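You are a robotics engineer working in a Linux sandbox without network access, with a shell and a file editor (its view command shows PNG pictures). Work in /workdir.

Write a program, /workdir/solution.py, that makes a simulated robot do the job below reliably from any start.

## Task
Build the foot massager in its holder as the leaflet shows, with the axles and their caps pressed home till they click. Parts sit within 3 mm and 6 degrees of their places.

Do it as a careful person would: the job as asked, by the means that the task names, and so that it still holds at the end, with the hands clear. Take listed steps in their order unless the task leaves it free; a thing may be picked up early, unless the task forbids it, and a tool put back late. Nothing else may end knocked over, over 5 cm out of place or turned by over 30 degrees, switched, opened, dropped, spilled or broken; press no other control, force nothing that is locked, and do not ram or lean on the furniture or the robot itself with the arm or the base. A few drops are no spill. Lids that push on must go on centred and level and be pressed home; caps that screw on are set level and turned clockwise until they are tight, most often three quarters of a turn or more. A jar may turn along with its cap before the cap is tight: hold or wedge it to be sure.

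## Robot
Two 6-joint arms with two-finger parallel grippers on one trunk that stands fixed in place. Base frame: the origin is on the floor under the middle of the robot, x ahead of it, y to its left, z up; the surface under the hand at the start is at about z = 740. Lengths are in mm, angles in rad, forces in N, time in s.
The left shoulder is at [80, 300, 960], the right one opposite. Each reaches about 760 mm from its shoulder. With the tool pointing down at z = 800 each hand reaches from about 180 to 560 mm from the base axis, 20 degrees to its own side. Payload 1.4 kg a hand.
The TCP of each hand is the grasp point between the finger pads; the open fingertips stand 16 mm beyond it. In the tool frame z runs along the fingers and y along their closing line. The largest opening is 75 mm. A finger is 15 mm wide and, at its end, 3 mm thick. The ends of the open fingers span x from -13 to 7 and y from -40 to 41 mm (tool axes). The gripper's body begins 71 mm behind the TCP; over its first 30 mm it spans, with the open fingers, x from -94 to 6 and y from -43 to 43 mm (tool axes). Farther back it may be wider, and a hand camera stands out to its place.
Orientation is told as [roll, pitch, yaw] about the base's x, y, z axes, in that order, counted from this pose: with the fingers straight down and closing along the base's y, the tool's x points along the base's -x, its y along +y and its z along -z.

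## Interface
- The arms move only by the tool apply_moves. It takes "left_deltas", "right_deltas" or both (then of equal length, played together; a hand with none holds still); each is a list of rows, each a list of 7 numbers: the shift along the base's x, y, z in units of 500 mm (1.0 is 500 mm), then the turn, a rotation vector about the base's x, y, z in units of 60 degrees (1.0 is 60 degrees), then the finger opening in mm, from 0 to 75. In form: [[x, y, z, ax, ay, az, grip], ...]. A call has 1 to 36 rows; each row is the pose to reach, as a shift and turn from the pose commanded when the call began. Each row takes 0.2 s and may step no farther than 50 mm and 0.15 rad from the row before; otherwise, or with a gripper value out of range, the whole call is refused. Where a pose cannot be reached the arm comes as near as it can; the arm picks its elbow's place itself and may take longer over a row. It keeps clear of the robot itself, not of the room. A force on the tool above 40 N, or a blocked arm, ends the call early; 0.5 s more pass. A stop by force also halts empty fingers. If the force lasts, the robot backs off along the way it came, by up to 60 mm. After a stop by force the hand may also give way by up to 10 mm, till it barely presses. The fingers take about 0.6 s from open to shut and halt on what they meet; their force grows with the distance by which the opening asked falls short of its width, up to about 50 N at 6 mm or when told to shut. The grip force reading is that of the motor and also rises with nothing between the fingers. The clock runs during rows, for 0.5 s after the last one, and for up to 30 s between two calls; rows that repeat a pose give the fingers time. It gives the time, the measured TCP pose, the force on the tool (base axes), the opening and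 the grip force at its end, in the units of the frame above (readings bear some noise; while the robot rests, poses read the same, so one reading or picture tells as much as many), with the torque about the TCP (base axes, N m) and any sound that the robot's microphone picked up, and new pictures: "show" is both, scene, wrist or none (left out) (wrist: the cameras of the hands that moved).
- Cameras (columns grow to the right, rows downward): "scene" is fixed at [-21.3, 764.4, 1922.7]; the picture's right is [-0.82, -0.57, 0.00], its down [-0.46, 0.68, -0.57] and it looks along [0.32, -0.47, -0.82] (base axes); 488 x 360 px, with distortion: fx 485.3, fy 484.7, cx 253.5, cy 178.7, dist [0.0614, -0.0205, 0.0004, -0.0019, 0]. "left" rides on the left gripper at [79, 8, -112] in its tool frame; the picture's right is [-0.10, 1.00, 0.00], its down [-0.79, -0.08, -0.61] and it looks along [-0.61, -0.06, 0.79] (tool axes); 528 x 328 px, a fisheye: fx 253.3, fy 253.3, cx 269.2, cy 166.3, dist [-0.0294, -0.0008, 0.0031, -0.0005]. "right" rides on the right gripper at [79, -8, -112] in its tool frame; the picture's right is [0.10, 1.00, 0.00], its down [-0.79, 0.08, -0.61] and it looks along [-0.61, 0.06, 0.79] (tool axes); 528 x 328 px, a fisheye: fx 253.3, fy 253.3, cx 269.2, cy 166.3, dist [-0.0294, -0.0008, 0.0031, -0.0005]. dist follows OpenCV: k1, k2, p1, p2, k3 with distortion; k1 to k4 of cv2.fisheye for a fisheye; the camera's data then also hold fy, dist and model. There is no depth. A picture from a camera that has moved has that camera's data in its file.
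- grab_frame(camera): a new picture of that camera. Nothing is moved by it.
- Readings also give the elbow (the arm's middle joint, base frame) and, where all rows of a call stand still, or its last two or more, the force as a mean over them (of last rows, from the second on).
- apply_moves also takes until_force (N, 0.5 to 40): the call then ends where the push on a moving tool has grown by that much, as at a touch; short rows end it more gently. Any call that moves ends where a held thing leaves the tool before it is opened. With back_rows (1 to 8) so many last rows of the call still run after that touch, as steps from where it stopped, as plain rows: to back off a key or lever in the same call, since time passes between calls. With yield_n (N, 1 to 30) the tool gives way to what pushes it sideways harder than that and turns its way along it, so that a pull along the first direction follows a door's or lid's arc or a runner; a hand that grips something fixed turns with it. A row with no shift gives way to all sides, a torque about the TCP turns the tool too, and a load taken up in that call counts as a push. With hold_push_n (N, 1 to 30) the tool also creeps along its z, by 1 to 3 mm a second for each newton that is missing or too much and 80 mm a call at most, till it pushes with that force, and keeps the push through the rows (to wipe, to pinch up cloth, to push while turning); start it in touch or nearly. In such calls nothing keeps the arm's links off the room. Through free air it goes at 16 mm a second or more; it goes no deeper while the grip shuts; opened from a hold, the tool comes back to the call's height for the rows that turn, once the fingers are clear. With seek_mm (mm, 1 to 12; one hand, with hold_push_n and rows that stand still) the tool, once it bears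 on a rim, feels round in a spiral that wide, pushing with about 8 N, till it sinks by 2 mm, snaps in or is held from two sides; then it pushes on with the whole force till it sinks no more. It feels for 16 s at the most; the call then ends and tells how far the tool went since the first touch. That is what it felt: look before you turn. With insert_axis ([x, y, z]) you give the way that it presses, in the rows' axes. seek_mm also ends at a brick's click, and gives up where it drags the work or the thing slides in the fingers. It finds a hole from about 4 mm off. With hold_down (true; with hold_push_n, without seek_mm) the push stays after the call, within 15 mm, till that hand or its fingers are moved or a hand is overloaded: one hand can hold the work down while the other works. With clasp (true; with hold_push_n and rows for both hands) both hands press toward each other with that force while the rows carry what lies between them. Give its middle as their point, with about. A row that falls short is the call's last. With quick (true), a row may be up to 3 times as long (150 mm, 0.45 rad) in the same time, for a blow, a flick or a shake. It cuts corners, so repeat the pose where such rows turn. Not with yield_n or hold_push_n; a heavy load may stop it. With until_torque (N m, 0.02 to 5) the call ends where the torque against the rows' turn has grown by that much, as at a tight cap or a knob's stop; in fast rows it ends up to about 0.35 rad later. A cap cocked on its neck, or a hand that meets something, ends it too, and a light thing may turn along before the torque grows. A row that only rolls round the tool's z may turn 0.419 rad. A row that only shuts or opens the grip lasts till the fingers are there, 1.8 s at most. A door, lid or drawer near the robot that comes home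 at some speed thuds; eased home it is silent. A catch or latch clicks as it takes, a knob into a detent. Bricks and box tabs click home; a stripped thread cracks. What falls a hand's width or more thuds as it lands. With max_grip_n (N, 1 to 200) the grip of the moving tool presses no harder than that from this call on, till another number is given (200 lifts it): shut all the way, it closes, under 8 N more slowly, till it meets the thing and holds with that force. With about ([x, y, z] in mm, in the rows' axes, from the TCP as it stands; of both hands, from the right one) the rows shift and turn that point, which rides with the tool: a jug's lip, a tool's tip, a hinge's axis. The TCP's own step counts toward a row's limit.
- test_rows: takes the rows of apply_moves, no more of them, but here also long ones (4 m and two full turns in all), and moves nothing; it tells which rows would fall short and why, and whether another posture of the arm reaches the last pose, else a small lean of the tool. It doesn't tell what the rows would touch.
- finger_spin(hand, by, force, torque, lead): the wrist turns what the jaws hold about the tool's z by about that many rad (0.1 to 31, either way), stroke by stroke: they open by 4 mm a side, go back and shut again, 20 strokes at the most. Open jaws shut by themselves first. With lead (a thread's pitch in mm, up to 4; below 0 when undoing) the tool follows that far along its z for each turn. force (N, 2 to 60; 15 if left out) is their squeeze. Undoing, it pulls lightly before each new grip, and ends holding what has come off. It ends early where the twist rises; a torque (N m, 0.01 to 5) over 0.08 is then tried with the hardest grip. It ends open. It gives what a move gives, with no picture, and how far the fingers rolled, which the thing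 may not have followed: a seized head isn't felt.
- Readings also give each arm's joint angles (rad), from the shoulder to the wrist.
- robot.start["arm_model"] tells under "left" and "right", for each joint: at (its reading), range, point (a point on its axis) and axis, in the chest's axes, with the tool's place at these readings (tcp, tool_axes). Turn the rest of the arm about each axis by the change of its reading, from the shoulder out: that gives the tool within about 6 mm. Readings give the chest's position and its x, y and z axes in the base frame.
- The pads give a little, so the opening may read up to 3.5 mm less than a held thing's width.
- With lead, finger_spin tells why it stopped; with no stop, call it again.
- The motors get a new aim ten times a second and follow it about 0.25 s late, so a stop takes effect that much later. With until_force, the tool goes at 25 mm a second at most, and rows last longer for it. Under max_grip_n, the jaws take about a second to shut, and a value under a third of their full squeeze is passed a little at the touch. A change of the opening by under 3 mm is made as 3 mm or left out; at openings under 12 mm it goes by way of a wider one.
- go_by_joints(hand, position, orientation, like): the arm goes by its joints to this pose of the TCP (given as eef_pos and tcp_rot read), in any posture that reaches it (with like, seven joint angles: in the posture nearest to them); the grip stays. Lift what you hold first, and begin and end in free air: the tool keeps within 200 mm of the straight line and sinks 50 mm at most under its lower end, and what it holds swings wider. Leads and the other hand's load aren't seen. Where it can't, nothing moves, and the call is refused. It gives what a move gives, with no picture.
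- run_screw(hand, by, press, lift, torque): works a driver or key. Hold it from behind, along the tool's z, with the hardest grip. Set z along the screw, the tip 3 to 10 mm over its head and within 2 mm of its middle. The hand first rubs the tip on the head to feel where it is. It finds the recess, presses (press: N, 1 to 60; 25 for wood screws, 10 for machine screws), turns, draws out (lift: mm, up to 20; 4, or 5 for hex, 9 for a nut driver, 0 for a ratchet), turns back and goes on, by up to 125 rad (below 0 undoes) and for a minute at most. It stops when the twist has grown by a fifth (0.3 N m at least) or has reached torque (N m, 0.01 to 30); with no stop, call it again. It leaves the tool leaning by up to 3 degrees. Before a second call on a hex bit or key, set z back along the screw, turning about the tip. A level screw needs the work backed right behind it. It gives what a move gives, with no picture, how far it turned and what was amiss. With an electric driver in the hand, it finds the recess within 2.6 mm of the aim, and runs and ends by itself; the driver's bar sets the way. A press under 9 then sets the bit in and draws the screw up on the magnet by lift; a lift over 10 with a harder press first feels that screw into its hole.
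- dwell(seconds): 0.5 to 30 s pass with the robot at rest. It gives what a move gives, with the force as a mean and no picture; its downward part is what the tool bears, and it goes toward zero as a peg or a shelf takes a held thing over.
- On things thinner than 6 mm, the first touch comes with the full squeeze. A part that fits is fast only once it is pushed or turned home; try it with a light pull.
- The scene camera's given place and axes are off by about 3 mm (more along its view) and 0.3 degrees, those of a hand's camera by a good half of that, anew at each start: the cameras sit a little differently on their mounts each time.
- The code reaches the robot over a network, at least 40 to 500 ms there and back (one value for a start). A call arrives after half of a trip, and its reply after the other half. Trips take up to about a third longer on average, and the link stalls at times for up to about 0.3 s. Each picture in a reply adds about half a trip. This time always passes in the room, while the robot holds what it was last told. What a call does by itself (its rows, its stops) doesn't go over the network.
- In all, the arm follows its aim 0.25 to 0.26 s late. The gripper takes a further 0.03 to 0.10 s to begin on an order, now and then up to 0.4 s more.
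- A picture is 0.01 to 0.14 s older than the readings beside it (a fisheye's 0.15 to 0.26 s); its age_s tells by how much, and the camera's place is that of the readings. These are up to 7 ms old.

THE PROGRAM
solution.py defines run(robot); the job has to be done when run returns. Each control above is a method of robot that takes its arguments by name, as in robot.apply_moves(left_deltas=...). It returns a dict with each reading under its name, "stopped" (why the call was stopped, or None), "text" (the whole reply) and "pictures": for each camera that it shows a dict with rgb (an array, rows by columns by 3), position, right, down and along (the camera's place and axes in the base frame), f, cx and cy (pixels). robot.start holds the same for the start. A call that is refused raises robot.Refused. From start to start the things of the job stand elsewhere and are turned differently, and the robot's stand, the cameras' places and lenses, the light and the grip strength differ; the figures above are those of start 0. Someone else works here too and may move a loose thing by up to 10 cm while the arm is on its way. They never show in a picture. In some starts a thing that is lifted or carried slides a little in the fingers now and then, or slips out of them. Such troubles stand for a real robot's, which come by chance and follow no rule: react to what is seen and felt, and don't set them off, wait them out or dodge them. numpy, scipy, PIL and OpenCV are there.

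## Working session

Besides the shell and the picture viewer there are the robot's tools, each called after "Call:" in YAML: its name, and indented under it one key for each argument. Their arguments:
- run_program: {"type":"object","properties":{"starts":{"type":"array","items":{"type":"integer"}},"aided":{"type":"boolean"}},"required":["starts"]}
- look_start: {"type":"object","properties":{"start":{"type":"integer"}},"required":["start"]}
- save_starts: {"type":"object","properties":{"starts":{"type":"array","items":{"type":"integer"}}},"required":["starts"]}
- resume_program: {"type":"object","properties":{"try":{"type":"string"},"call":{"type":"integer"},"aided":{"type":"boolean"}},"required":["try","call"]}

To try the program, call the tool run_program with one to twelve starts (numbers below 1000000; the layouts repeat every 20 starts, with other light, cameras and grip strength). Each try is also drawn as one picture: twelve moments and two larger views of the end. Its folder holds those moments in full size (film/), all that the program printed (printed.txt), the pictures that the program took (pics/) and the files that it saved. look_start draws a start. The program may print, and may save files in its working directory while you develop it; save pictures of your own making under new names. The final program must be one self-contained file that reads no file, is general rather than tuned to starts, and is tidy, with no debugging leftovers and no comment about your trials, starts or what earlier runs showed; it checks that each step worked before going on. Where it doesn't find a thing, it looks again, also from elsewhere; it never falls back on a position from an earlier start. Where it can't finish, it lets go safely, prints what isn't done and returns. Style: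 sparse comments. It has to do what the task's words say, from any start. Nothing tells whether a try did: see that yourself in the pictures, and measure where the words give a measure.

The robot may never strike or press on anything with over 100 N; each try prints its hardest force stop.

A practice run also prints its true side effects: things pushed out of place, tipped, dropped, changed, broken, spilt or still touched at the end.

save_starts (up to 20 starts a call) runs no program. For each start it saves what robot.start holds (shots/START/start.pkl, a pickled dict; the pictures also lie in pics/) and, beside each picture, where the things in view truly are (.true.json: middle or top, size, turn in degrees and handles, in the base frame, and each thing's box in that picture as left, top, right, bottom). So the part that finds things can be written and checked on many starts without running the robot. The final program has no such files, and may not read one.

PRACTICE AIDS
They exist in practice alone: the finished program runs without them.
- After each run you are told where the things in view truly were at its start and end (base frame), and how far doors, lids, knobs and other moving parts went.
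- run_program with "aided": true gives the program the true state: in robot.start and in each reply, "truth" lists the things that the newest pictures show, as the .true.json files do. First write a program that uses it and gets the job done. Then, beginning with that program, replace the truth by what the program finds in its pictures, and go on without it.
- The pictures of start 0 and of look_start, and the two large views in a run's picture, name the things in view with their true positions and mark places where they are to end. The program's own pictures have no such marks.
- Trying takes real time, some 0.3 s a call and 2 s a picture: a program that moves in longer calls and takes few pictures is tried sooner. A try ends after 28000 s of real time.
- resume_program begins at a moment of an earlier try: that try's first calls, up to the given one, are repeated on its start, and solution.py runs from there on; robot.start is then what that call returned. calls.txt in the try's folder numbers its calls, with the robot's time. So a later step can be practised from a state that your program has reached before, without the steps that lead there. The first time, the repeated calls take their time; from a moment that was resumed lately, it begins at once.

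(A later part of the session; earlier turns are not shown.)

```bash
cd /workdir && wc -l src/*.py && awk 'length>120 {print FILENAME": "FNR": "$0}' src/*.py && cat build.py && cat exp4.py && cat dev.py
```

```text
   114 src/10_geometry.py
   105 src/20_shapes.py
   136 src/30_camera.py
    91 src/40_kinematics.py
   428 src/50_map.py
   140 src/60_arm.py
   257 src/70_rig.py
   255 src/80_plan.py
   601 src/90_job.py
  2127 total
src/50_map.py: 146:         """Points of the thing's outline and holes that are open to view, and their outward directions; also in pixels."""
src/50_map.py: 199:                 tests.append((view, cv2.GaussianBlur(image.astype(np.float32), (0, 0), 2.5), pairs[:, ::pairs.shape[1] // 150 + 1]))
src/50_map.py: 378:             count, labels = cv2.connectedComponents(cv2.morphologyEx(free.astype(np.uint8), cv2.MORPH_OPEN, np.ones((3, 3))))
src/50_map.py: 405:             inner, outer, core = (tries[:, None] + ring for ring in (rim - margin * normals, rim + margin * normals, rim / 2))
src/70_rig.py: 157:             near = np.flatnonzero(cdist(centres[:, :UPPER_BALLS + 14].reshape(-1, 3), theirs[::4]).reshape(len(q), -1).min(1) < 290)
src/70_rig.py: 178:             perch = self.perch(arm, np.degrees(self.draw.normal((start[0] + goal[0]) / 2, 0.3)), np.degrees(goal[5] / 2))
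src/70_rig.py: 223:         hidden = (misses < radii[radii > 10, None] + 10).any(1) @ np.exp(-(spots[:, 1] / 450) ** 2) + np.abs(waists + 25) / 50
src/80_plan.py: 47:             found.append((pose([0, 0, height], tool(0, side * (90 + slant))) @ pose([1, 0, beyond - 16]), 6 - beyond / 2))
src/80_plan.py: 177:         starts = [(arm, part, *self.at_table(arm, kind, part.frame, holds, skip=[part])) for arm in arms for part in parts]
src/80_plan.py: 229:         return min((self.at_table(arm, part.kind, part.frame, holds, skip=[part, *gone], built=built)[0] + against).min()
src/90_job.py: 247:         return carry(inverse(self.holder.frame @ seat.local) @ seat.part.frame, seat.kind.height * UP) - seat.kind.height * UP
src/90_job.py: 423:         postures = arm.posture(shifted(goal, (seat.entry + np.array([seat.hover, -min(THREAD, seat.entry)]))[:, None] * UP))
import glob,sys,base64,zlib
def source(upto='99'):
    return '\n\n\n'.join(open(f).read().strip('\n') for f in sorted(glob.glob('/workdir/src/*.py')) if f.split('/')[-1][:2]<=upto)+'\n'
if __name__=='__main__':
    s=source()
    for extra in sys.argv[1:]:
        if extra.endswith('.pkl'): s+='\n\nimport base64,zlib,io\nSTATE=io.BytesIO(zlib.decompress(base64.b64decode(%r)))\n'%base64.b64encode(zlib.compress(open(extra,'rb').read()))
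        else: s+='\n\n'+open(extra).read()
    open('/workdir/solution.py','w').write(s)
    compile(s,'solution.py','exec')
    open('/workdir/lib.py','w').write(source())
    print(len(s.split('\n')),'lines')
def run(robot):
    import traceback
    job = restore(STATE, Spy(robot)) if 'STATE' in globals() else Job(Spy(robot))
    try:
        try: job.build(); print('DONE')
        except Trouble as e: log(traceback.format_exc()); print('FAILED', e)
        job.withdraw()
    except Exception as e:
        log(traceback.format_exc()); print('FAILED', e)
    log('END wall %.0f cpu %.0f' % (time.time() - T0, time.process_time()))
# ---- development aids (never part of the final program)
import pickle, time
np.set_printoptions(precision=2, suppress=True, linewidth=200)
_out = open('log.txt', 'w', buffering=1)
def log(*a): print(*a, file=_out)
def overlay(M, view, k=2):
    M.stage(view)
    im = cv2.resize(np.clip(view.rgb[..., ::-1], 0, 255).astype(np.uint8), None, fx=k, fy=k, interpolation=cv2.INTER_CUBIC)
    for t in view.things:
        c = (0, 255, 0) if t.kind in (RIBBED, END) else (255, 255, 0) if t.kind in (KNOBBED, RAIL) else (255, 0, 255)
        if t.clash > .15: c = (0, 0, 255)
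        for h in t.hulls() + [carry(t.frame, h) for h in t.kind.holes]:
            p = view.project(outline(h, view.eye, 0.005)[0])
            for a in np.rint(((p + .5) * k - .5) * 8).astype(np.int32)[::2]: cv2.circle(im, tuple(map(int, a)), 4, c, -1, cv2.LINE_AA, 3)
    return im
CAP_CALLS, CAP_WALL = 1100, 4200
class Spy:
    def __init__(s, robot):
        s.r, s.start, s.Refused, s.n, s.last = robot, robot.start, robot.Refused, 0, robot.start
    def __getattr__(s, name):
        def call(**kw):
            if s.n > CAP_CALLS or time.time() - T0 > CAP_WALL: raise RuntimeError('ABORT')
            o = getattr(s.r, name)(**kw); s.n += 1
            if name != 'grab_frame': s.last = o
            if 'truth' in o: s.truth = o['truth']
            extra = [l for l in o['text'].split('\n') if l and not l.startswith(('left_', 'right_', 'clock', 'chest', 'left joints', 'right joints', 'stops so'))] if name != 'grab_frame' else []
            extra += [k for k in o if not k.startswith(('left', 'right', 'clock', 'chest', 'text', 'stopped', 'pictures', 'truth', 'heard', 'stops so'))] if name != 'grab_frame' else []
            if extra or o.get('stopped'): log('   #%d' % s.n, extra)
            return o
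        return call
_measure = Rig.measure
def measure(self, *mounts, **kw):
    t0 = time.process_time()
    before = [m.frame.copy() for m in mounts]
    views = _measure(self, *mounts, **kw)
    for v, b in zip(views, before):
        name = getattr(v.mount, 'side', 'scene')
        cv2.imwrite('o%03d_%s.jpg' % (self.robot.n, name), overlay(self.map, v), [cv2.IMWRITE_JPEG_QUALITY, 85])
        g = gap(v.mount.frame, b); load = getattr(v.mount, 'load', None)
        log('  look #%d %s moved %s %.2fdeg sup %s %s %.1fs' % (self.robot.n, name, g[:3].round(1), np.degrees(norm(g[3:])),
              ''.join('%d' % min(9, t.support * 10) for t in v.things), '' if not load else 'load %s %s %.2f' % (load.local[:3, 3].round(1), (load.local[:3, 2] * 57).round(1), load.support), time.process_time() - t0))
    return views
Rig.measure = measure
_look = Rig.look
def look(self, mount):
    old = set(self.map.things)
    views = _look(self, mount)
    text = ''.join(' +%s%s%s' % (t.kind.name[:3], t.place[:2].round(), '%s%.2f' % (t.frame[:3, 2], t.support) if t.fallen else '') for t in self.map.things if t not in old) + ''.join(' -%s%s' % (t.kind.name[:3], t.place[:2].round()) for t in old if t not in self.map.things)
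    if text: log('  MAP #%d' % self.robot.n, text if len(text) < 200 else len(self.map.things))
    return views
Rig.look = look

_settle = Rig.settle
def settle(self, arm, goal, point, slack, *more):
    n = self.robot.n; miss = lambda: (lever(arm.frame[:3, :3] @ point) @ gap(goal, arm.frame)) * [1, 1, 1, 57, 57, 57]
    m0 = miss(); ok = _settle(self, arm, goal, point, slack, *more)
    log('  settle #%d' % self.robot.n, ok, self.robot.n - n, 'calls', m0.round(1), '->', miss().round(1))
    return ok
Rig.settle = settle

_send = Rig.send
TRACE = []
def send(self, arm, aims, *a, **kw):
    q0, a0 = arm.q.copy(), arm.aim.copy()
    try: return _send(self, arm, aims, *a, **kw)
    finally:
        print(self.robot.n, arm.side, len(aims), 'daim', ((arm.aim - a0) * 1000).round(1), 'dq', ((arm.q - q0) * 1000).round(1), 'lag', ((arm.aim - arm.q) * 1000).round(), 'F', arm.force, 'tau', tau(self, arm), 'q', arm.q, file=_moves)
_moves = open('moves.txt', 'w', buffering=1)
Rig.send = send

def tau(job, arm):
    o = job.robot.last
    return -arm.jacobian(arm.q).T @ np.r_[np.array(o.get(arm.side + '_mean force', o[arm.side + '_force'])) / 1000, o[arm.side + '_moment']]

T0 = time.time()
KINDS = dict(RIBBED=RIBBED, KNOBBED=KNOBBED, END=END, RAIL=RAIL, CAP=CAP, AXLE=AXLE, HOLDER=HOLDER, STAND=STAND, LEAFLET=LEAFLET)
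def checkpoint(job):
    log('CHECKPOINT', job.robot.n, 'clock', job.robot.last['clock'], 'wall %.0f cpu %.0f' % (time.time() - T0, time.process_time()))
    def enc(o):
        if isinstance(o, Kind): return ('kind', [k for k, v in KINDS.items() if v is o][0])
        if isinstance(o, Spy): return ('robot',)
        if type(o).__name__ in ('Job', 'Map', 'Arm', 'Thing', 'Seat', 'Planner'):
            if id(o) not in table: table[id(o)] = None; table[id(o)] = (type(o).__name__, {k: enc(v) for k, v in vars(o).items()})
            return ('obj', id(o))
        if isinstance(o, list): return ('list', [enc(v) for v in o])
        return ('raw', o)
    table = {}; root = enc(job)
    pickle.dump((root, table, job.robot.n), open('state%04d.pkl' % job.robot.n, 'wb'))
def restore(path, robot):
    root, table, n = pickle.load(open(path, 'rb') if isinstance(path, str) else path)
    objs = {k: object.__new__(globals()[c]) for k, (c, _) in table.items()}
    def dec(e): return KINDS[e[1]] if e[0] == 'kind' else robot if e[0] == 'robot' else objs[e[1]] if e[0] == 'obj' else [dec(v) for v in e[1]] if e[0] == 'list' else e[1]
    for k, (c, v) in table.items(): vars(objs[k]).update({a: dec(b) for a, b in v.items()})
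    if robot: robot.n = n
    for o in objs.values():
        for a, b in {'Thing': dict(fallen=False, examined=False), 'Map': dict(lost=[]), 'Job': dict(slips=0, sought=0),
                     'Seat': dict(misses=0, hover=60.0 if getattr(o, 'kind', 0) is AXLE else 30.0)}.get(type(o).__name__, {}).items(): vars(o).setdefault(a, b)
    return dec(root)

def wrap(cls, name, after=None, before=None):
    inner = getattr(cls, name)
    def outer(self, *a, **kw):
        if before: before(self, *a)
        out = inner(self, *a, **kw)
        if after: after(self, out, *a)
        return out
    setattr(cls, name, outer)
wrap(Job, 'advance', before=lambda j, seat: checkpoint(j))
wrap(Job, 'set_aside', before=lambda j, part: (checkpoint(j), log('ASIDE', part.kind.name, part.place.round())))
wrap(Job, 'take', lambda j, o, arm, *a: log('  width', arm.width, 'in hand', arm.load.local[:3, 3], arm.load.local[:3, 2], round(arm.load.support, 2)))
wrap(Planner, 'fetch', lambda p, o, parts, seat, *a: log('PLAN #%d' % p.rig.robot.n, seat, o[0].side, o[1].place.round(), o[2][:3, 2]))
wrap(Planner, 'deliver', lambda p, o, arm, *a: o[0] == 'fit' or log('RELAY', o[0], o[0] == 'leave' and (o[1] @ arm.load.local)[:3, 3].round()))
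wrap(Planner, 'meeting', lambda p, o, arm, *a: log('MEET', o[0][:3, 3].round(), o[0][:3, 2], o[1][:3, 3].round(), o[1][:3, 2]))
wrap(Job, 'survey', lambda j, o: log('SURVEY #%d' % j.robot.n, {f: len(j.map.of(f)) for f in [*STOCK, 'leaflet']}, sum(t.kind is RIBBED for t in j.map.things)))
Job.off = lambda j, arm, seat: carry(inverse(j.mouth(seat)), arm.load.place).round(1)
Job.offp = lambda j, arm, seat: carry(inverse(j.mouth(seat, True)), arm.load.place)[:2].round(1)
wrap(Job, 'dip', lambda j, o, arm, seat, *a: log('  dipped #%d' % j.robot.n, j.off(arm, seat), j.offp(arm, seat), 'F', arm.force))
wrap(Job, 'true_up', lambda j, o, arm, seat: j.robot.n > j.n0 and log('  trued #%d' % j.robot.n, j.robot.n - j.n0, j.offp(arm, seat), 'F', arm.force), before=lambda j, *a: setattr(j, 'n0', j.robot.n))
wrap(Planner, 'take_over', lambda p, o, part: log('TAKEOVER', o[1].side, o[0][:3, 2]))
wrap(Job, 'attach', before=lambda j, arm, seat, eyes: setattr(Job, 'seat', seat))
wrap(Job, 'press', lambda j, o, arm, *a: log('  pressed #%d' % j.robot.n, o, arm.might(arm.q[None]), j.off(arm, j.seat), j.offp(arm, j.seat), lean(arm.load.frame).round(1), 'F', arm.force))
wrap(Job, 'inspect', lambda j, o, step: log('  seated', *[str(j.offset(s).round(1)) + '%.1f' % s.part.support for s in step if s.part], '' if step[0].kind is AXLE else 'tips ' + ' '.join(str(j.offset(s)[:2].round(1)) for s in j.steps[0])))
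wrap(Job, 'redo', before=lambda j, seat: log('REDO #%d' % j.robot.n, seat, j.offset(seat).round(1)))
wrap(Map, 'register', lambda M, o, views, body, spread: o and log('  registered', getattr(body, 'side', 'thing'), o[1][:3].round(1), np.degrees(o[1][3:]).round(1)))
_print = print
def print(*a, **kw):
    if 'file' not in kw: _print('SAY', *a, file=_out)
    _print(*a, **kw)
PULSES = open('pulses.txt', 'w', buffering=1)
def _pulse(arm, o, step): arm.lastpulse = (arm.q.copy(), arm.aim - arm.q, o[1] - arm.q)
wrap(Arm, 'pulse', _pulse)
wrap(Arm, 'learn', before=lambda arm, step, went: _print(arm.sign, *np.r_[np.concatenate(arm.lastpulse), step, went, arm.drag(arm.q), arm.weight(arm.q)].round(5), file=PULSES))
SHADE = open('shade.txt', 'w', buffering=1)
def _judge(M, o, view, thing):
    if thing.kind.family in SHADES and not thing.parent and (M.bare(view, thing, 2.5) or 0) < 0.15 and unit(view.eye - thing.place)[2] > 0.6:
        points, outward = outline(thing.hulls()[0], view.eye, 2.0 / view.focal[0])
        top = thing.hulls()[0].mean(0); top[2] = 2 * top[2] - TABLE
        inner, outer = view.project(top + (points - top) * [0.55, 0.55, 0]), view.project(points + 12 * outward)
        clear = (view.pick(view.blue | ~view.valid, inner, 1) == 0) & (view.pick(view.robot, inner) == 0) & (view.pick(view.crowd, inner) == 1)
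        cl = view.pick(view.blue, outer) > 0
        if clear.sum() > 5 and cl.sum() > 5:
            own = [np.percentile(view.pick(view.rgb[..., k], inner)[clear], 60) for k in range(3)]
            cloth = [np.percentile(view.pick(view.rgb[..., k], outer)[cl], 70) for k in range(3)]
            _print(id(thing), thing.kind.family, getattr(view.mount, 'side', 'scene'), *thing.place[:2].round(), round(norm(view.eye - thing.place)), *np.round(own + cloth), *np.median(view.rgb[view.blue], 0).round(), file=SHADE)
wrap(Map, 'judge', _judge)
```

```bash
cd /workdir && cat src/10_geometry.py src/20_shapes.py src/30_camera.py src/40_kinematics.py
```

```text
"""Builds the foot massager: axles, rollers, rail, rollers, end board and caps, as the leaflet shows."""
import contextlib
import functools
import itertools

import cv2
import numpy as np
from scipy.spatial.distance import cdist
from scipy.spatial.transform import Rotation

TABLE = 740.0
UP = np.array([0.0, 0.0, 1.0])
DOWN = np.diag([-1.0, 1.0, -1.0])


class Trouble(Exception):
    """A step did not work."""


class Blocked(Trouble):
    """An arm finds no free way."""


class Missing(Trouble):
    """A part is not where it should be."""


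def norm(v):
    return np.linalg.norm(v, axis=-1)


def unit(v):
    return v / (norm(v)[..., None] + 1e-12)


def turn(axis, angle):
    c, s = np.cos(angle), np.sin(angle)
    rot = np.zeros(np.shape(angle) + (3, 3))
    i, j = (axis + 1) % 3, (axis + 2) % 3
    rot[..., axis, axis] = 1
    rot[..., i, i] = rot[..., j, j] = c
    rot[..., j, i], rot[..., i, j] = s, -s
    return rot


def spin(vector):
    return Rotation.from_rotvec(vector).as_matrix()


def pose(place, rot=np.eye(3)):
    place = np.asarray(place, float)
    out = np.zeros(np.broadcast_shapes(place.shape[:-1], rot.shape[:-2]) + (4, 4))
    out[..., :3, :3], out[..., :3, 3], out[..., 3, 3] = rot, place, 1
    return out


def inverse(frame):
    return np.linalg.inv(frame)


def carry(frame, points):
    return np.asarray(points, float) @ np.swapaxes(frame[..., :3, :3], -1, -2) + (
        frame[..., None, :3, 3] if frame.ndim > 2 else frame[:3, 3])


def bump(frame, step):
    """The frame shifted by step[:3] and turned about its own origin by step[3:]."""
    step = np.asarray(step, float)
    return pose(frame[..., :3, 3] + step[..., :3], spin(step[..., 3:]) @ frame[..., :3, :3])


def shifted(frame, shift):
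    return pose(frame[..., :3, 3] + shift, frame[..., :3, :3])


def gap(frame, other):
    """The step that bumps other onto frame."""
    rot = frame[..., :3, :3] @ np.swapaxes(other[..., :3, :3], -1, -2)
    return np.concatenate([frame[..., :3, 3] - other[..., :3, 3], Rotation.from_matrix(rot).as_rotvec()], -1)


def standing(x, y, yaw=0.0, z=TABLE):
    return pose(np.stack(np.broadcast_arrays(x, y, z), -1), turn(2, yaw))


def heading(frame):
    return np.arctan2(frame[..., 1, 0], frame[..., 0, 0])


def lean(frame):
    return np.degrees(np.arccos(np.clip(frame[..., 2, 2], -1, 1)))


def tool(yaw, tilt):
    """Fingers leaning from straight down toward the heading yaw by tilt, their closing line level."""
    return turn(2, yaw) @ turn(1, -np.radians(tilt)) @ DOWN


def grid(*axes):
    return np.array(list(itertools.product(*axes)), float)


def lathe(profile, n=32):
    a = np.arange(n) * 2 * np.pi / n
    return np.vstack([np.c_[r * np.cos(a), r * np.sin(a), np.full(n, z)] for r, z in profile])


def slab(length, width, bottom, top, corner):
    a = np.concatenate([np.linspace(0.001, 1.57, 5) + k * np.pi / 2 for k in range(4)])
    way = np.c_[np.cos(a), np.sin(a)]
    rim = np.sign(way) * [length / 2 - corner, width / 2 - corner] + corner * way
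    return np.vstack([np.c_[rim, np.full(len(rim), z)] for z in (bottom, top)])


# Each kind has its origin in the middle of its underside. A block is (half length, half width, corner, bottom, top).
PITCH, STAND_PITCH = 46.0, 48.0
BASE_TOP, AXLE_LENGTH, AXLE_DEPTH = 23.7, 224.0, 14.0
LEAFLET_SLOPE = pose([0, 0, 0], turn(1, -np.radians(61)))


class Kind:
    def __init__(self, name, family, hulls, block, holes=(), colour="wood"):
        self.name, self.family, self.hulls, self.block, self.colour = name, family, hulls, block, colour
        self.holes = [lathe([(radius, z)]) + [x, 0, 0] for x, z, radius in holes]
        self.height, self.grooves = block[4], 4.5 * (family == "roller")


def end_for_end(kind):
    return pose(kind.height * UP, turn(1, np.pi))


def lying(kind, span, step):
    """Poses of a round part on its side with its middle over the origin, at headings step degrees apart."""
    yaws = np.radians(np.arange(0, span, step))
    return standing(0, 0, yaws, 0) @ pose([-kind.height / 2, 0, kind.block[1]], turn(1, np.pi / 2))


def three_holes(z, radius):
    return [(k * PITCH, z, radius) for k in (-1, 0, 1)]


RIBBED = Kind("ribbed roller", "roller", [lathe([(15.5, 0.6), (18.9, 3.8), (18.9, 38.0), (15.5, 41.6)])],
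              (19, 19, 19, 0, 42), [(0, 40.5, 5.5)])
KNOBBED = Kind("knobbed roller", "roller", [lathe([(15.3, 0.4), (18.0, 5.0), (18.0, 37.0), (15.3, 41.6)])],
               (19, 19, 19, 0, 42), [(0, 40.7, 5.5)])
END = Kind("end board", "board", [slab(150.3, 50.2, 0, 17.8, 8)], (75, 25, 8, 0, 18), three_holes(17.7, 5.3))
RAIL = Kind("middle rail", "board", [slab(150.3, 50.2, 0, 13.8, 8)], (75, 25, 8, 0, 14), three_holes(13.8, 5.2))
CAP = Kind("cap", "cap", [lathe([(10.5, 0), (10.9, 0.6), (10.9, 10), (10.3, 12.3), (8.8, 14), (5, 15.8)])],
           (11, 11, 11, 0, 16), colour="red")
AXLE = Kind("axle", "axle", [lathe([(3.3, 0), (5, 2), (5, AXLE_LENGTH - 2), (3.3, AXLE_LENGTH)])],
            (5, 5, 5, 0, AXLE_LENGTH))
HOLDER = Kind("holder", "holder", [slab(209.1, 94.8, 0, 5.6, 0.5), slab(150, 50, 6, BASE_TOP, 8)],
              (105, 48, 1, 0, 24), three_holes(BASE_TOP, 5.1))
STAND = Kind("axle stand", "stand", [slab(149.5, 79.8, 0, 39.7, 2)], (75, 40, 1, 0, 40))
LEAFLET = Kind("leaflet", "leaflet", [grid((1, 298.5), (-211, 211), (0,))], (300, 213, 1, -60, 2), colour="white")
STOCK, SURPLUS = {"holder": 1, "stand": 1, "board": 2, "roller": 12, "cap": 3, "axle": 3}, 3
ANY_WAY = standing(0, 0, np.radians(np.arange(0, 180, 5)), 0)
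UPRIGHT = [(HOLDER, standing(0, 0, np.radians([86, 90, 94]), 0)), (STAND, ANY_WAY), (END, ANY_WAY),
           (RIBBED, ANY_WAY[:1]), (CAP, ANY_WAY[:1])]
TOPPLED = [(RIBBED, lying(RIBBED, 180, 10)), (AXLE, lying(AXLE, 180, 1.5)),
           (CAP, [end_for_end(CAP), *lying(CAP, 360, 15)])]
FITTINGS = (HOLDER, STAND)
SHADES = {"roller": (KNOBBED, RIBBED), "board": (RAIL, END)}

# The robot's shelf, trunk and shoulders, with the margin that it keeps.
FIXTURES = [(pose([40, 0, 800]), (129, 449, 1, 0, 63)), (pose([0, 0, 800]), (50, 50, 50, 0, 900)),
            (pose([60, 300, 800]), (67, 67, 67, 0, 220)), (pose([60, -300, 800]), (67, 67, 67, 0, 220))]


def shelved(eye, rays):
    """Whether the rays from eye meet the robot's shelf."""
    ends = [(corner - eye) / (rays + 1e-9) for corner in ([-84, -444, 800], [166, 444, 860])]
    return np.minimum(*ends).max(-1).clip(0) < np.maximum(*ends).min(-1)


def hand_hulls(opening):
    """Fingers and gripper body in the tool frame."""
    hulls = [grid((-94, 8), (-46, 46), (-101, -66))]
    for side in (-1, 1):
        tip, waist, root = (grid((x, 7), (side * opening / 2, side * (opening / 2 + thick)), depths)
                            for x, thick, depths in ((-9, 3, (16,)), (-25, 8, (-12,)), (-92, 30, (-56, -68))))
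        hulls += [np.vstack([tip, waist]), np.vstack([waist, root])]
    return hulls


@functools.lru_cache(None)
def hand_balls(opening, sign):
    """Spheres (x, y, z, radius) that cover the hand in the tool frame."""
    balls = []
    for z, far, radius in ((13.5, -9, 2.5), (9, -11, 2.5), (4, -14, 3), (-2, -18, 3.5), (-9, -23, 4.5), (-18, -33, 6),
                           (-29, -48, 8), (-42, -66, 11), (-56, -90, 14)):
        for x in np.linspace(far + radius, 7 - radius, int((7 - far) / radius / 1.5)):
            balls += [(x, side * (opening / 2 + radius), z, radius) for side in (-1, 1)]
    balls += [(x, y, -80, 15) for x in np.linspace(-81, -7, 6) for y in np.linspace(-32, 32, 5)]
    balls += [(-72, y, -105, 22) for y in (-20, 0, 20)] + [(-44, 0, z, 33) for z in (-105, -130, -155, -180)]
    balls += [(x, -8 * sign, -123, 8) for x in range(-5, 80, 12)] + [(87, -8 * sign, -122, 18)]
    return np.array(balls)


def kind_balls(kind):
    half, width, _, bottom, top = kind.block
    if kind.family == "board":
        points, radius = grid(np.linspace(-66, 66, 12), np.linspace(-16, 16, 4), (top / 2,)), 9
    else:
        radius = min(width, top / 2)
        points = grid((0,), (0,), np.linspace(radius, top - radius, int(top / radius / 1.5)))
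        if kind is CAP:
            points = lathe([(4, 7)], 6)
    return np.c_[points, np.full(len(points), radius)]


def block_distance(points, block):
    half, width, corner, bottom, top = block
    flat = np.abs(points[..., :2]) - [half - corner, width - corner]
    side = norm(np.maximum(flat, 0)) + np.minimum(flat.max(-1), 0) - corner
    over = np.abs(points[..., 2] - (top + bottom) / 2) - (top - bottom) / 2
    return np.hypot(np.maximum(side, 0), np.maximum(over, 0)) + np.minimum(np.maximum(side, over), 0)


def outline(hull, eye, spacing):
    """Points along the contour of a convex body seen from eye, and the outward directions there."""
    rays = hull - eye
    along = unit(rays.mean(0))
    u = unit(np.cross(along, [0.3, 0.5, 0.81]))
    flat = rays @ np.c_[u, np.cross(along, u)] / np.maximum(rays @ along, 1)[:, None]
    order = cv2.convexHull((flat * 1000).astype(np.float32), returnPoints=False)[:, 0]
    order = np.r_[order, order[0]]
    way = np.r_[0, np.cumsum(norm(np.diff(unit(rays[order]), axis=0)))]
    marks = np.linspace(0, way[-1], max(10, int(way[-1] / spacing)), endpoint=False)

    def at(s):
        return np.stack([np.interp(s % way[-1], way, hull[order, k]) for k in range(3)], 1)

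    points = at(marks)
    outward = unit(np.cross(at(marks + 0.003) - at(marks - 0.003), points - eye))
    return points, outward * np.sign(np.sum(outward * (points - hull.mean(0))))


class View:
    """One picture: its lens, its place on its mount and its pixels sorted by colour."""

    def __init__(self, picture, mount, offset):
        self.mount, self.offset, self.frame = mount, offset, None
        self.focal = np.array([picture["f"], picture.get("fy", picture["f"])])
        self.centre = np.array([picture["cx"], picture["cy"]])
        self.dist = np.r_[picture.get("dist", []), np.zeros(5)]
        self.fisheye = picture.get("model") == "fisheye"
        rgb = np.asarray(picture["rgb"], np.float32)
        self.shape = rgb.shape[:2]
        cloth = rgb[rgb[..., 2] > rgb[..., 0] + 4]
        cloth = np.median(cloth, 0) if len(cloth) > 2000 else np.array([76.0, 88.0, 101.0])
        balance = np.array([66.0, 86.0, 106.0]) / cloth
        self.rgb = rgb * np.clip(balance / balance[1], [0.78, 1, 1], [1, 1, 1.2]).astype(np.float32)
        self.light = self.rgb.mean(2)
        self.warmth = self.rgb[..., 0] - self.rgb[..., 2]
        red, green, blue = cv2.split(cv2.GaussianBlur(self.rgb, (0, 0), 0.7))
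        warm = (red - blue) / (red + blue + 12)
        rows, cols = np.indices(self.shape)
        self.valid = np.hypot(cols - self.centre[0], rows - self.centre[1]) < (262 if self.fisheye else 1e4)
        glare = rgb[..., 0] > 190
        self.blue = (warm < -0.09) & ~glare & self.valid
        self.wood = (warm > 0.11) & self.valid
        self.red = self.wood & (red - green > 0.25 * (red + green + 12))
        self.cloth = np.median(self.light[self.blue]) if self.blue.any() else cloth[1]
        self.white = ~self.blue & (warm < 0.15) & (green > 0.9 * cloth[1]) & self.valid

    @property
    def eye(self):
        return self.frame[:3, 3]

    def project(self, points):
        v = (points - self.eye) @ self.frame[:3, :3]
        k = self.dist
        if self.fisheye:
            r = np.hypot(v[..., 0], v[..., 1]) + 1e-9
            t = np.minimum(np.arctan2(r, v[..., 2]), 1.6)
            s = t * t
            flat = v[..., :2] * (t * (1 + s * (k[0] + s * (k[1] + s * (k[2] + s * k[3])))) / r)[..., None]
        else:
            x, y = np.moveaxis(np.clip(v[..., :2] / np.maximum(v[..., 2:], 1), -1.2, 1.2), -1, 0)
            s = x * x + y * y
            g = 1 + s * (k[0] + s * (k[1] + s * k[4]))
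            flat = np.stack([x * g + 2 * k[2] * x * y + k[3] * (s + 2 * x * x),
                             y * g + 2 * k[3] * x * y + k[2] * (s + 2 * y * y)], -1)
        return flat * self.focal + self.centre

    def rays(self, pixels):
        aim = np.array(pixels, float)
        for _ in range(4):
            flat = (aim - self.centre) / self.focal
            t = norm(flat)[..., None] + 1e-9
            rays = np.concatenate([flat * np.sin(t) / t, np.cos(t)] if self.fisheye else [flat, t / t], -1)
            rays = rays @ self.frame[:3, :3].T
            aim += pixels - self.project(self.eye + 100 * rays)
        return rays

    def on_plane(self, pixels, z):
        rays = self.rays(pixels)
        return self.eye + rays * (z - self.eye[2]) / np.minimum(rays[..., 2:], -1e-3)

    def shelf(self):
        coarse = np.stack(np.meshgrid(np.arange(3.5, self.shape[1], 8), np.arange(3.5, self.shape[0], 8)), -1)
        hidden = cv2.dilate(shelved(self.eye, self.rays(coarse)).astype(np.uint8), np.ones((2, 2)))
        return cv2.resize(hidden, self.shape[::-1], interpolation=cv2.INTER_NEAREST)

    def pick(self, image, pixels, outside=0):
        col, row = np.moveaxis(np.rint(pixels).astype(int), -1, 0)
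        within = (col >= 0) & (row >= 0) & (col < self.shape[1]) & (row < self.shape[0])
        return np.where(within, image[row * within, col * within], outside)

    @staticmethod
    def smooth(image, pixels):
        pixels = pixels.astype(np.float32)
        return cv2.remap(image, pixels[..., 0], pixels[..., 1], cv2.INTER_LINEAR, borderMode=cv2.BORDER_REPLICATE)

    def covers(self, hull):
        middle = hull.mean(0)
        size = norm(hull - middle).max() / norm(middle - self.eye) * self.focal[0] * 1.3
        if unit(middle - self.eye) @ self.frame[:3, 2] < 0.05:
            return False
        return bool(np.all(np.abs(self.project(middle) - self.centre) < self.centre + size + 20))

    def paint(self, image, hull, value, grow=0):
        rim = np.rint(self.project(outline(hull, self.eye, 0.012)[0]) * 8).astype(np.int32)
        cv2.fillPoly(image, [rim], value, shift=3)
        if grow:
            cv2.polylines(image, [rim], True, value, 2 * grow + 1, shift=3)

    def edges(self, pixels, normals, reach, look):
        """Along each normal, the offset of the best edge of that look, and whether there is one."""
        steps = np.arange(-int(reach) - 3, int(reach) + 3.1, 0.5)
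        line = pixels[:, None] + steps[None, :, None] * normals[:, None]
        across = np.c_[-normals[:, 1], normals[:, 0]][:, None]
        light, warmth = (sum(self.smooth(image, line + k * across) for k in (-0.8, 0, 0.8)) / 3
                         for image in (self.light, self.warmth))
        rise = light[:, 7:-3] - light[:, 3:-7]
        fall = warmth[:, 3:-7] - warmth[:, 7:-3]
        inner, outer, steps = line[:, :-10], line[:, 10:], steps[5:-5]
        if look == "hole":
            strength = rise
            fits = (rise > 0.2 * light[:, 10:]) & (self.pick(self.wood, outer) > 0)
        elif look == "white":
            strength = -rise
            fits = (self.pick(self.white, inner) > 0) & (self.pick(self.blue, outer) > 0)
        else:
            strength = np.hypot(np.maximum(fall, 0), 0.45 * rise)
            own = self.red if look == "red" else self.wood
            fits = (self.pick(own, inner) > 0) & (self.pick(own | ~self.valid, outer, 1) == 0)
        a, b, c = strength[:, :-2], strength[:, 1:-1], strength[:, 2:]
        worth = (fits[:, 1:-1] & (b >= a) & (b >= c) & (b > 6)) * b * np.exp(-0.5 * (steps[1:-1] / reach) ** 2)
        best = np.arange(len(worth)), worth.argmax(1)
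        fine = 0.25 * (a[best] - c[best]) / np.minimum(a[best] - 2 * b[best] + c[best], -1e-6)
        return steps[1:-1][best[1]] + np.clip(fine, -0.3, 0.3), worth[best] > 0


JOINT_LOW = np.array([-2.583, -1.536, 0.40, -1.536, 0.035, -2.059])
JOINT_HIGH = np.array([3.019, 2.059, 3.054, 1.536, 3.107, 2.059])
JOINT_STIFFNESS = np.array([80.0, 80.0, 80.0, 10.0, 10.0, 10.0])
UPPER_ARM, FOREARM, WRIST, HAND = 264.0, np.array([245.0, 0, 60]), 74.0, np.array([44.0, 0, 166.3])

# What the motors do not tell: joint zeros, tool place and turn, base place and tilt, sag, and play.
FAULT_MEAN = np.r_[np.zeros(17), 0, 0, 0.010, 0.015, -0.003, -0.001, -0.001, -0.0035, -0.0035, -0.0035]
FAULT_SPREAD = np.r_[np.full(6, 0.035), np.full(3, 3.0), np.full(3, 0.015), np.full(3, 6.0), 0.015, 0.02,
                     0.002, 0.004, 0.015, 0.015, np.full(6, 0.002)]


class Linkage:
    """The kinematics of one arm, for any number of postures at once."""

    def __init__(self, sign):
        self.sign = sign
        self.base = np.array([60.0, -300.0 * sign, 960.0])
        self.faults = FAULT_MEAN.copy()

    def chain(self, q):
        """The tool pose that the motors read, a point on each joint's axis, and the axes."""
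        q, s = np.moveaxis(q, -1, 0), self.sign
        waist = turn(2, s * q[0])
        upper = waist @ turn(1, q[1])
        fore = upper @ turn(1, q[2] - np.pi / 2)
        wrist = fore @ turn(1, q[3] - np.pi / 2)
        hand = wrist @ turn(0, -s * (q[4] - np.pi / 2))
        rot = hand @ turn(2, -s * q[5]) @ DOWN
        links = [0 * waist[..., 0], 20 * waist[..., 0], UPPER_ARM * upper[..., 2], fore @ FOREARM,
                 -WRIST * wrist[..., 2], 0 * waist[..., 0]]
        points = self.base + np.cumsum(np.stack(links, -2), -2)
        axes = [s * waist[..., 2]] + [waist[..., 1]] * 3 + [-s * wrist[..., 0], -s * hand[..., 2]]
        return pose(points[..., 5, :] + rot @ HAND, rot), points, np.stack(axes, -2)

    def forward(self, q):
        return self.chain(q)[0]

    def jacobian(self, q):
        frame, points, axes = self.chain(q)
        return np.vstack([np.cross(axes, frame[:3, 3] - points).T, axes.T])

    def pushing(self, q, force):
        """What to ask of the soft joints so that the tool, held up at q, bears straight down with this force."""
        frame, points, axes = self.chain(q)
        return q - force * np.cross(axes, frame[..., None, :3, 3] - points)[..., 2] / 1000 / JOINT_STIFFNESS

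    def backward(self, frame):
        rot = frame[..., :3, :3]
        w = frame[..., :3, 3] - rot @ HAND - self.base
        waist = np.arctan2(w[..., 1], w[..., 0])
        m = turn(2, -waist) @ rot @ DOWN
        pitch = np.arctan2(m[..., 0, 2], m[..., 2, 2])
        out, high = norm(w[..., :2]) - 20 + WRIST * np.sin(pitch), w[..., 2] + WRIST * np.cos(pitch)
        fore = norm(FOREARM)
        bend = np.arccos(np.clip((out ** 2 + high ** 2 - UPPER_ARM ** 2 - fore ** 2) / (2 * UPPER_ARM * fore), -1, 1))
        shoulder = np.arctan2(out, high) - np.arctan2(fore * np.sin(bend), UPPER_ARM + fore * np.cos(bend))
        elbow = bend + np.arctan2(FOREARM[2], FOREARM[0])
        return np.stack([self.sign * waist, shoulder, elbow, pitch + np.pi - shoulder - elbow,
                         np.pi / 2 + self.sign * np.arcsin(np.clip(m[..., 1, 2], -1, 1)),
                         -self.sign * np.arctan2(m[..., 1, 0], m[..., 1, 1])], -1)

    def weight(self, q):
        """The torque of the arm's own weight about each joint."""
        frame, points, axes = self.chain(q)
        masses = ((1.3, points[..., 1:3, :].mean(-2), 2), (1.0, points[..., 2:4, :].mean(-2), 3),
                  (0.45, points[..., 3, :], 3), (0.4, points[..., 4, :], 4),
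                  (0.75, points[..., 4, :] + 70 * frame[..., :3, 2], 6))
        return sum((np.cross(at[..., None, :] - points, -9.81e-3 * mass * UP) * axes).sum(-1) * (np.arange(6) < joints)
                   for mass, at, joints in masses)

    def truly(self, q, play=0.0, faults=None):
        """Where the tool truly is at these readings; play tells the way that each joint last went."""
        f = self.faults if faults is None else faults
        sag = np.zeros(f.shape[:-1] + (6,))
        sag[..., 1:5] = f[..., 17:21]
        frame = self.forward(q + f[..., :6] + sag * self.weight(q) + f[..., 21:] * play)
        footing = pose(self.base + f[..., 12:15], turn(0, f[..., 15]) @ turn(1, f[..., 16])) @ pose(-self.base)
        return footing @ frame @ pose(f[..., 6:9], spin(f[..., 9:12]))

    def posture(self, frame, play=0.0):
        """The readings at which the tool truly has this pose."""
        q = aim = self.backward(frame)
        for _ in range(4):
            q = q + aim - self.backward(self.truly(q, play))
        return q

    @staticmethod
    def leeway(q):
        return np.minimum(q - JOINT_LOW, JOINT_HIGH - q).min(-1)
```

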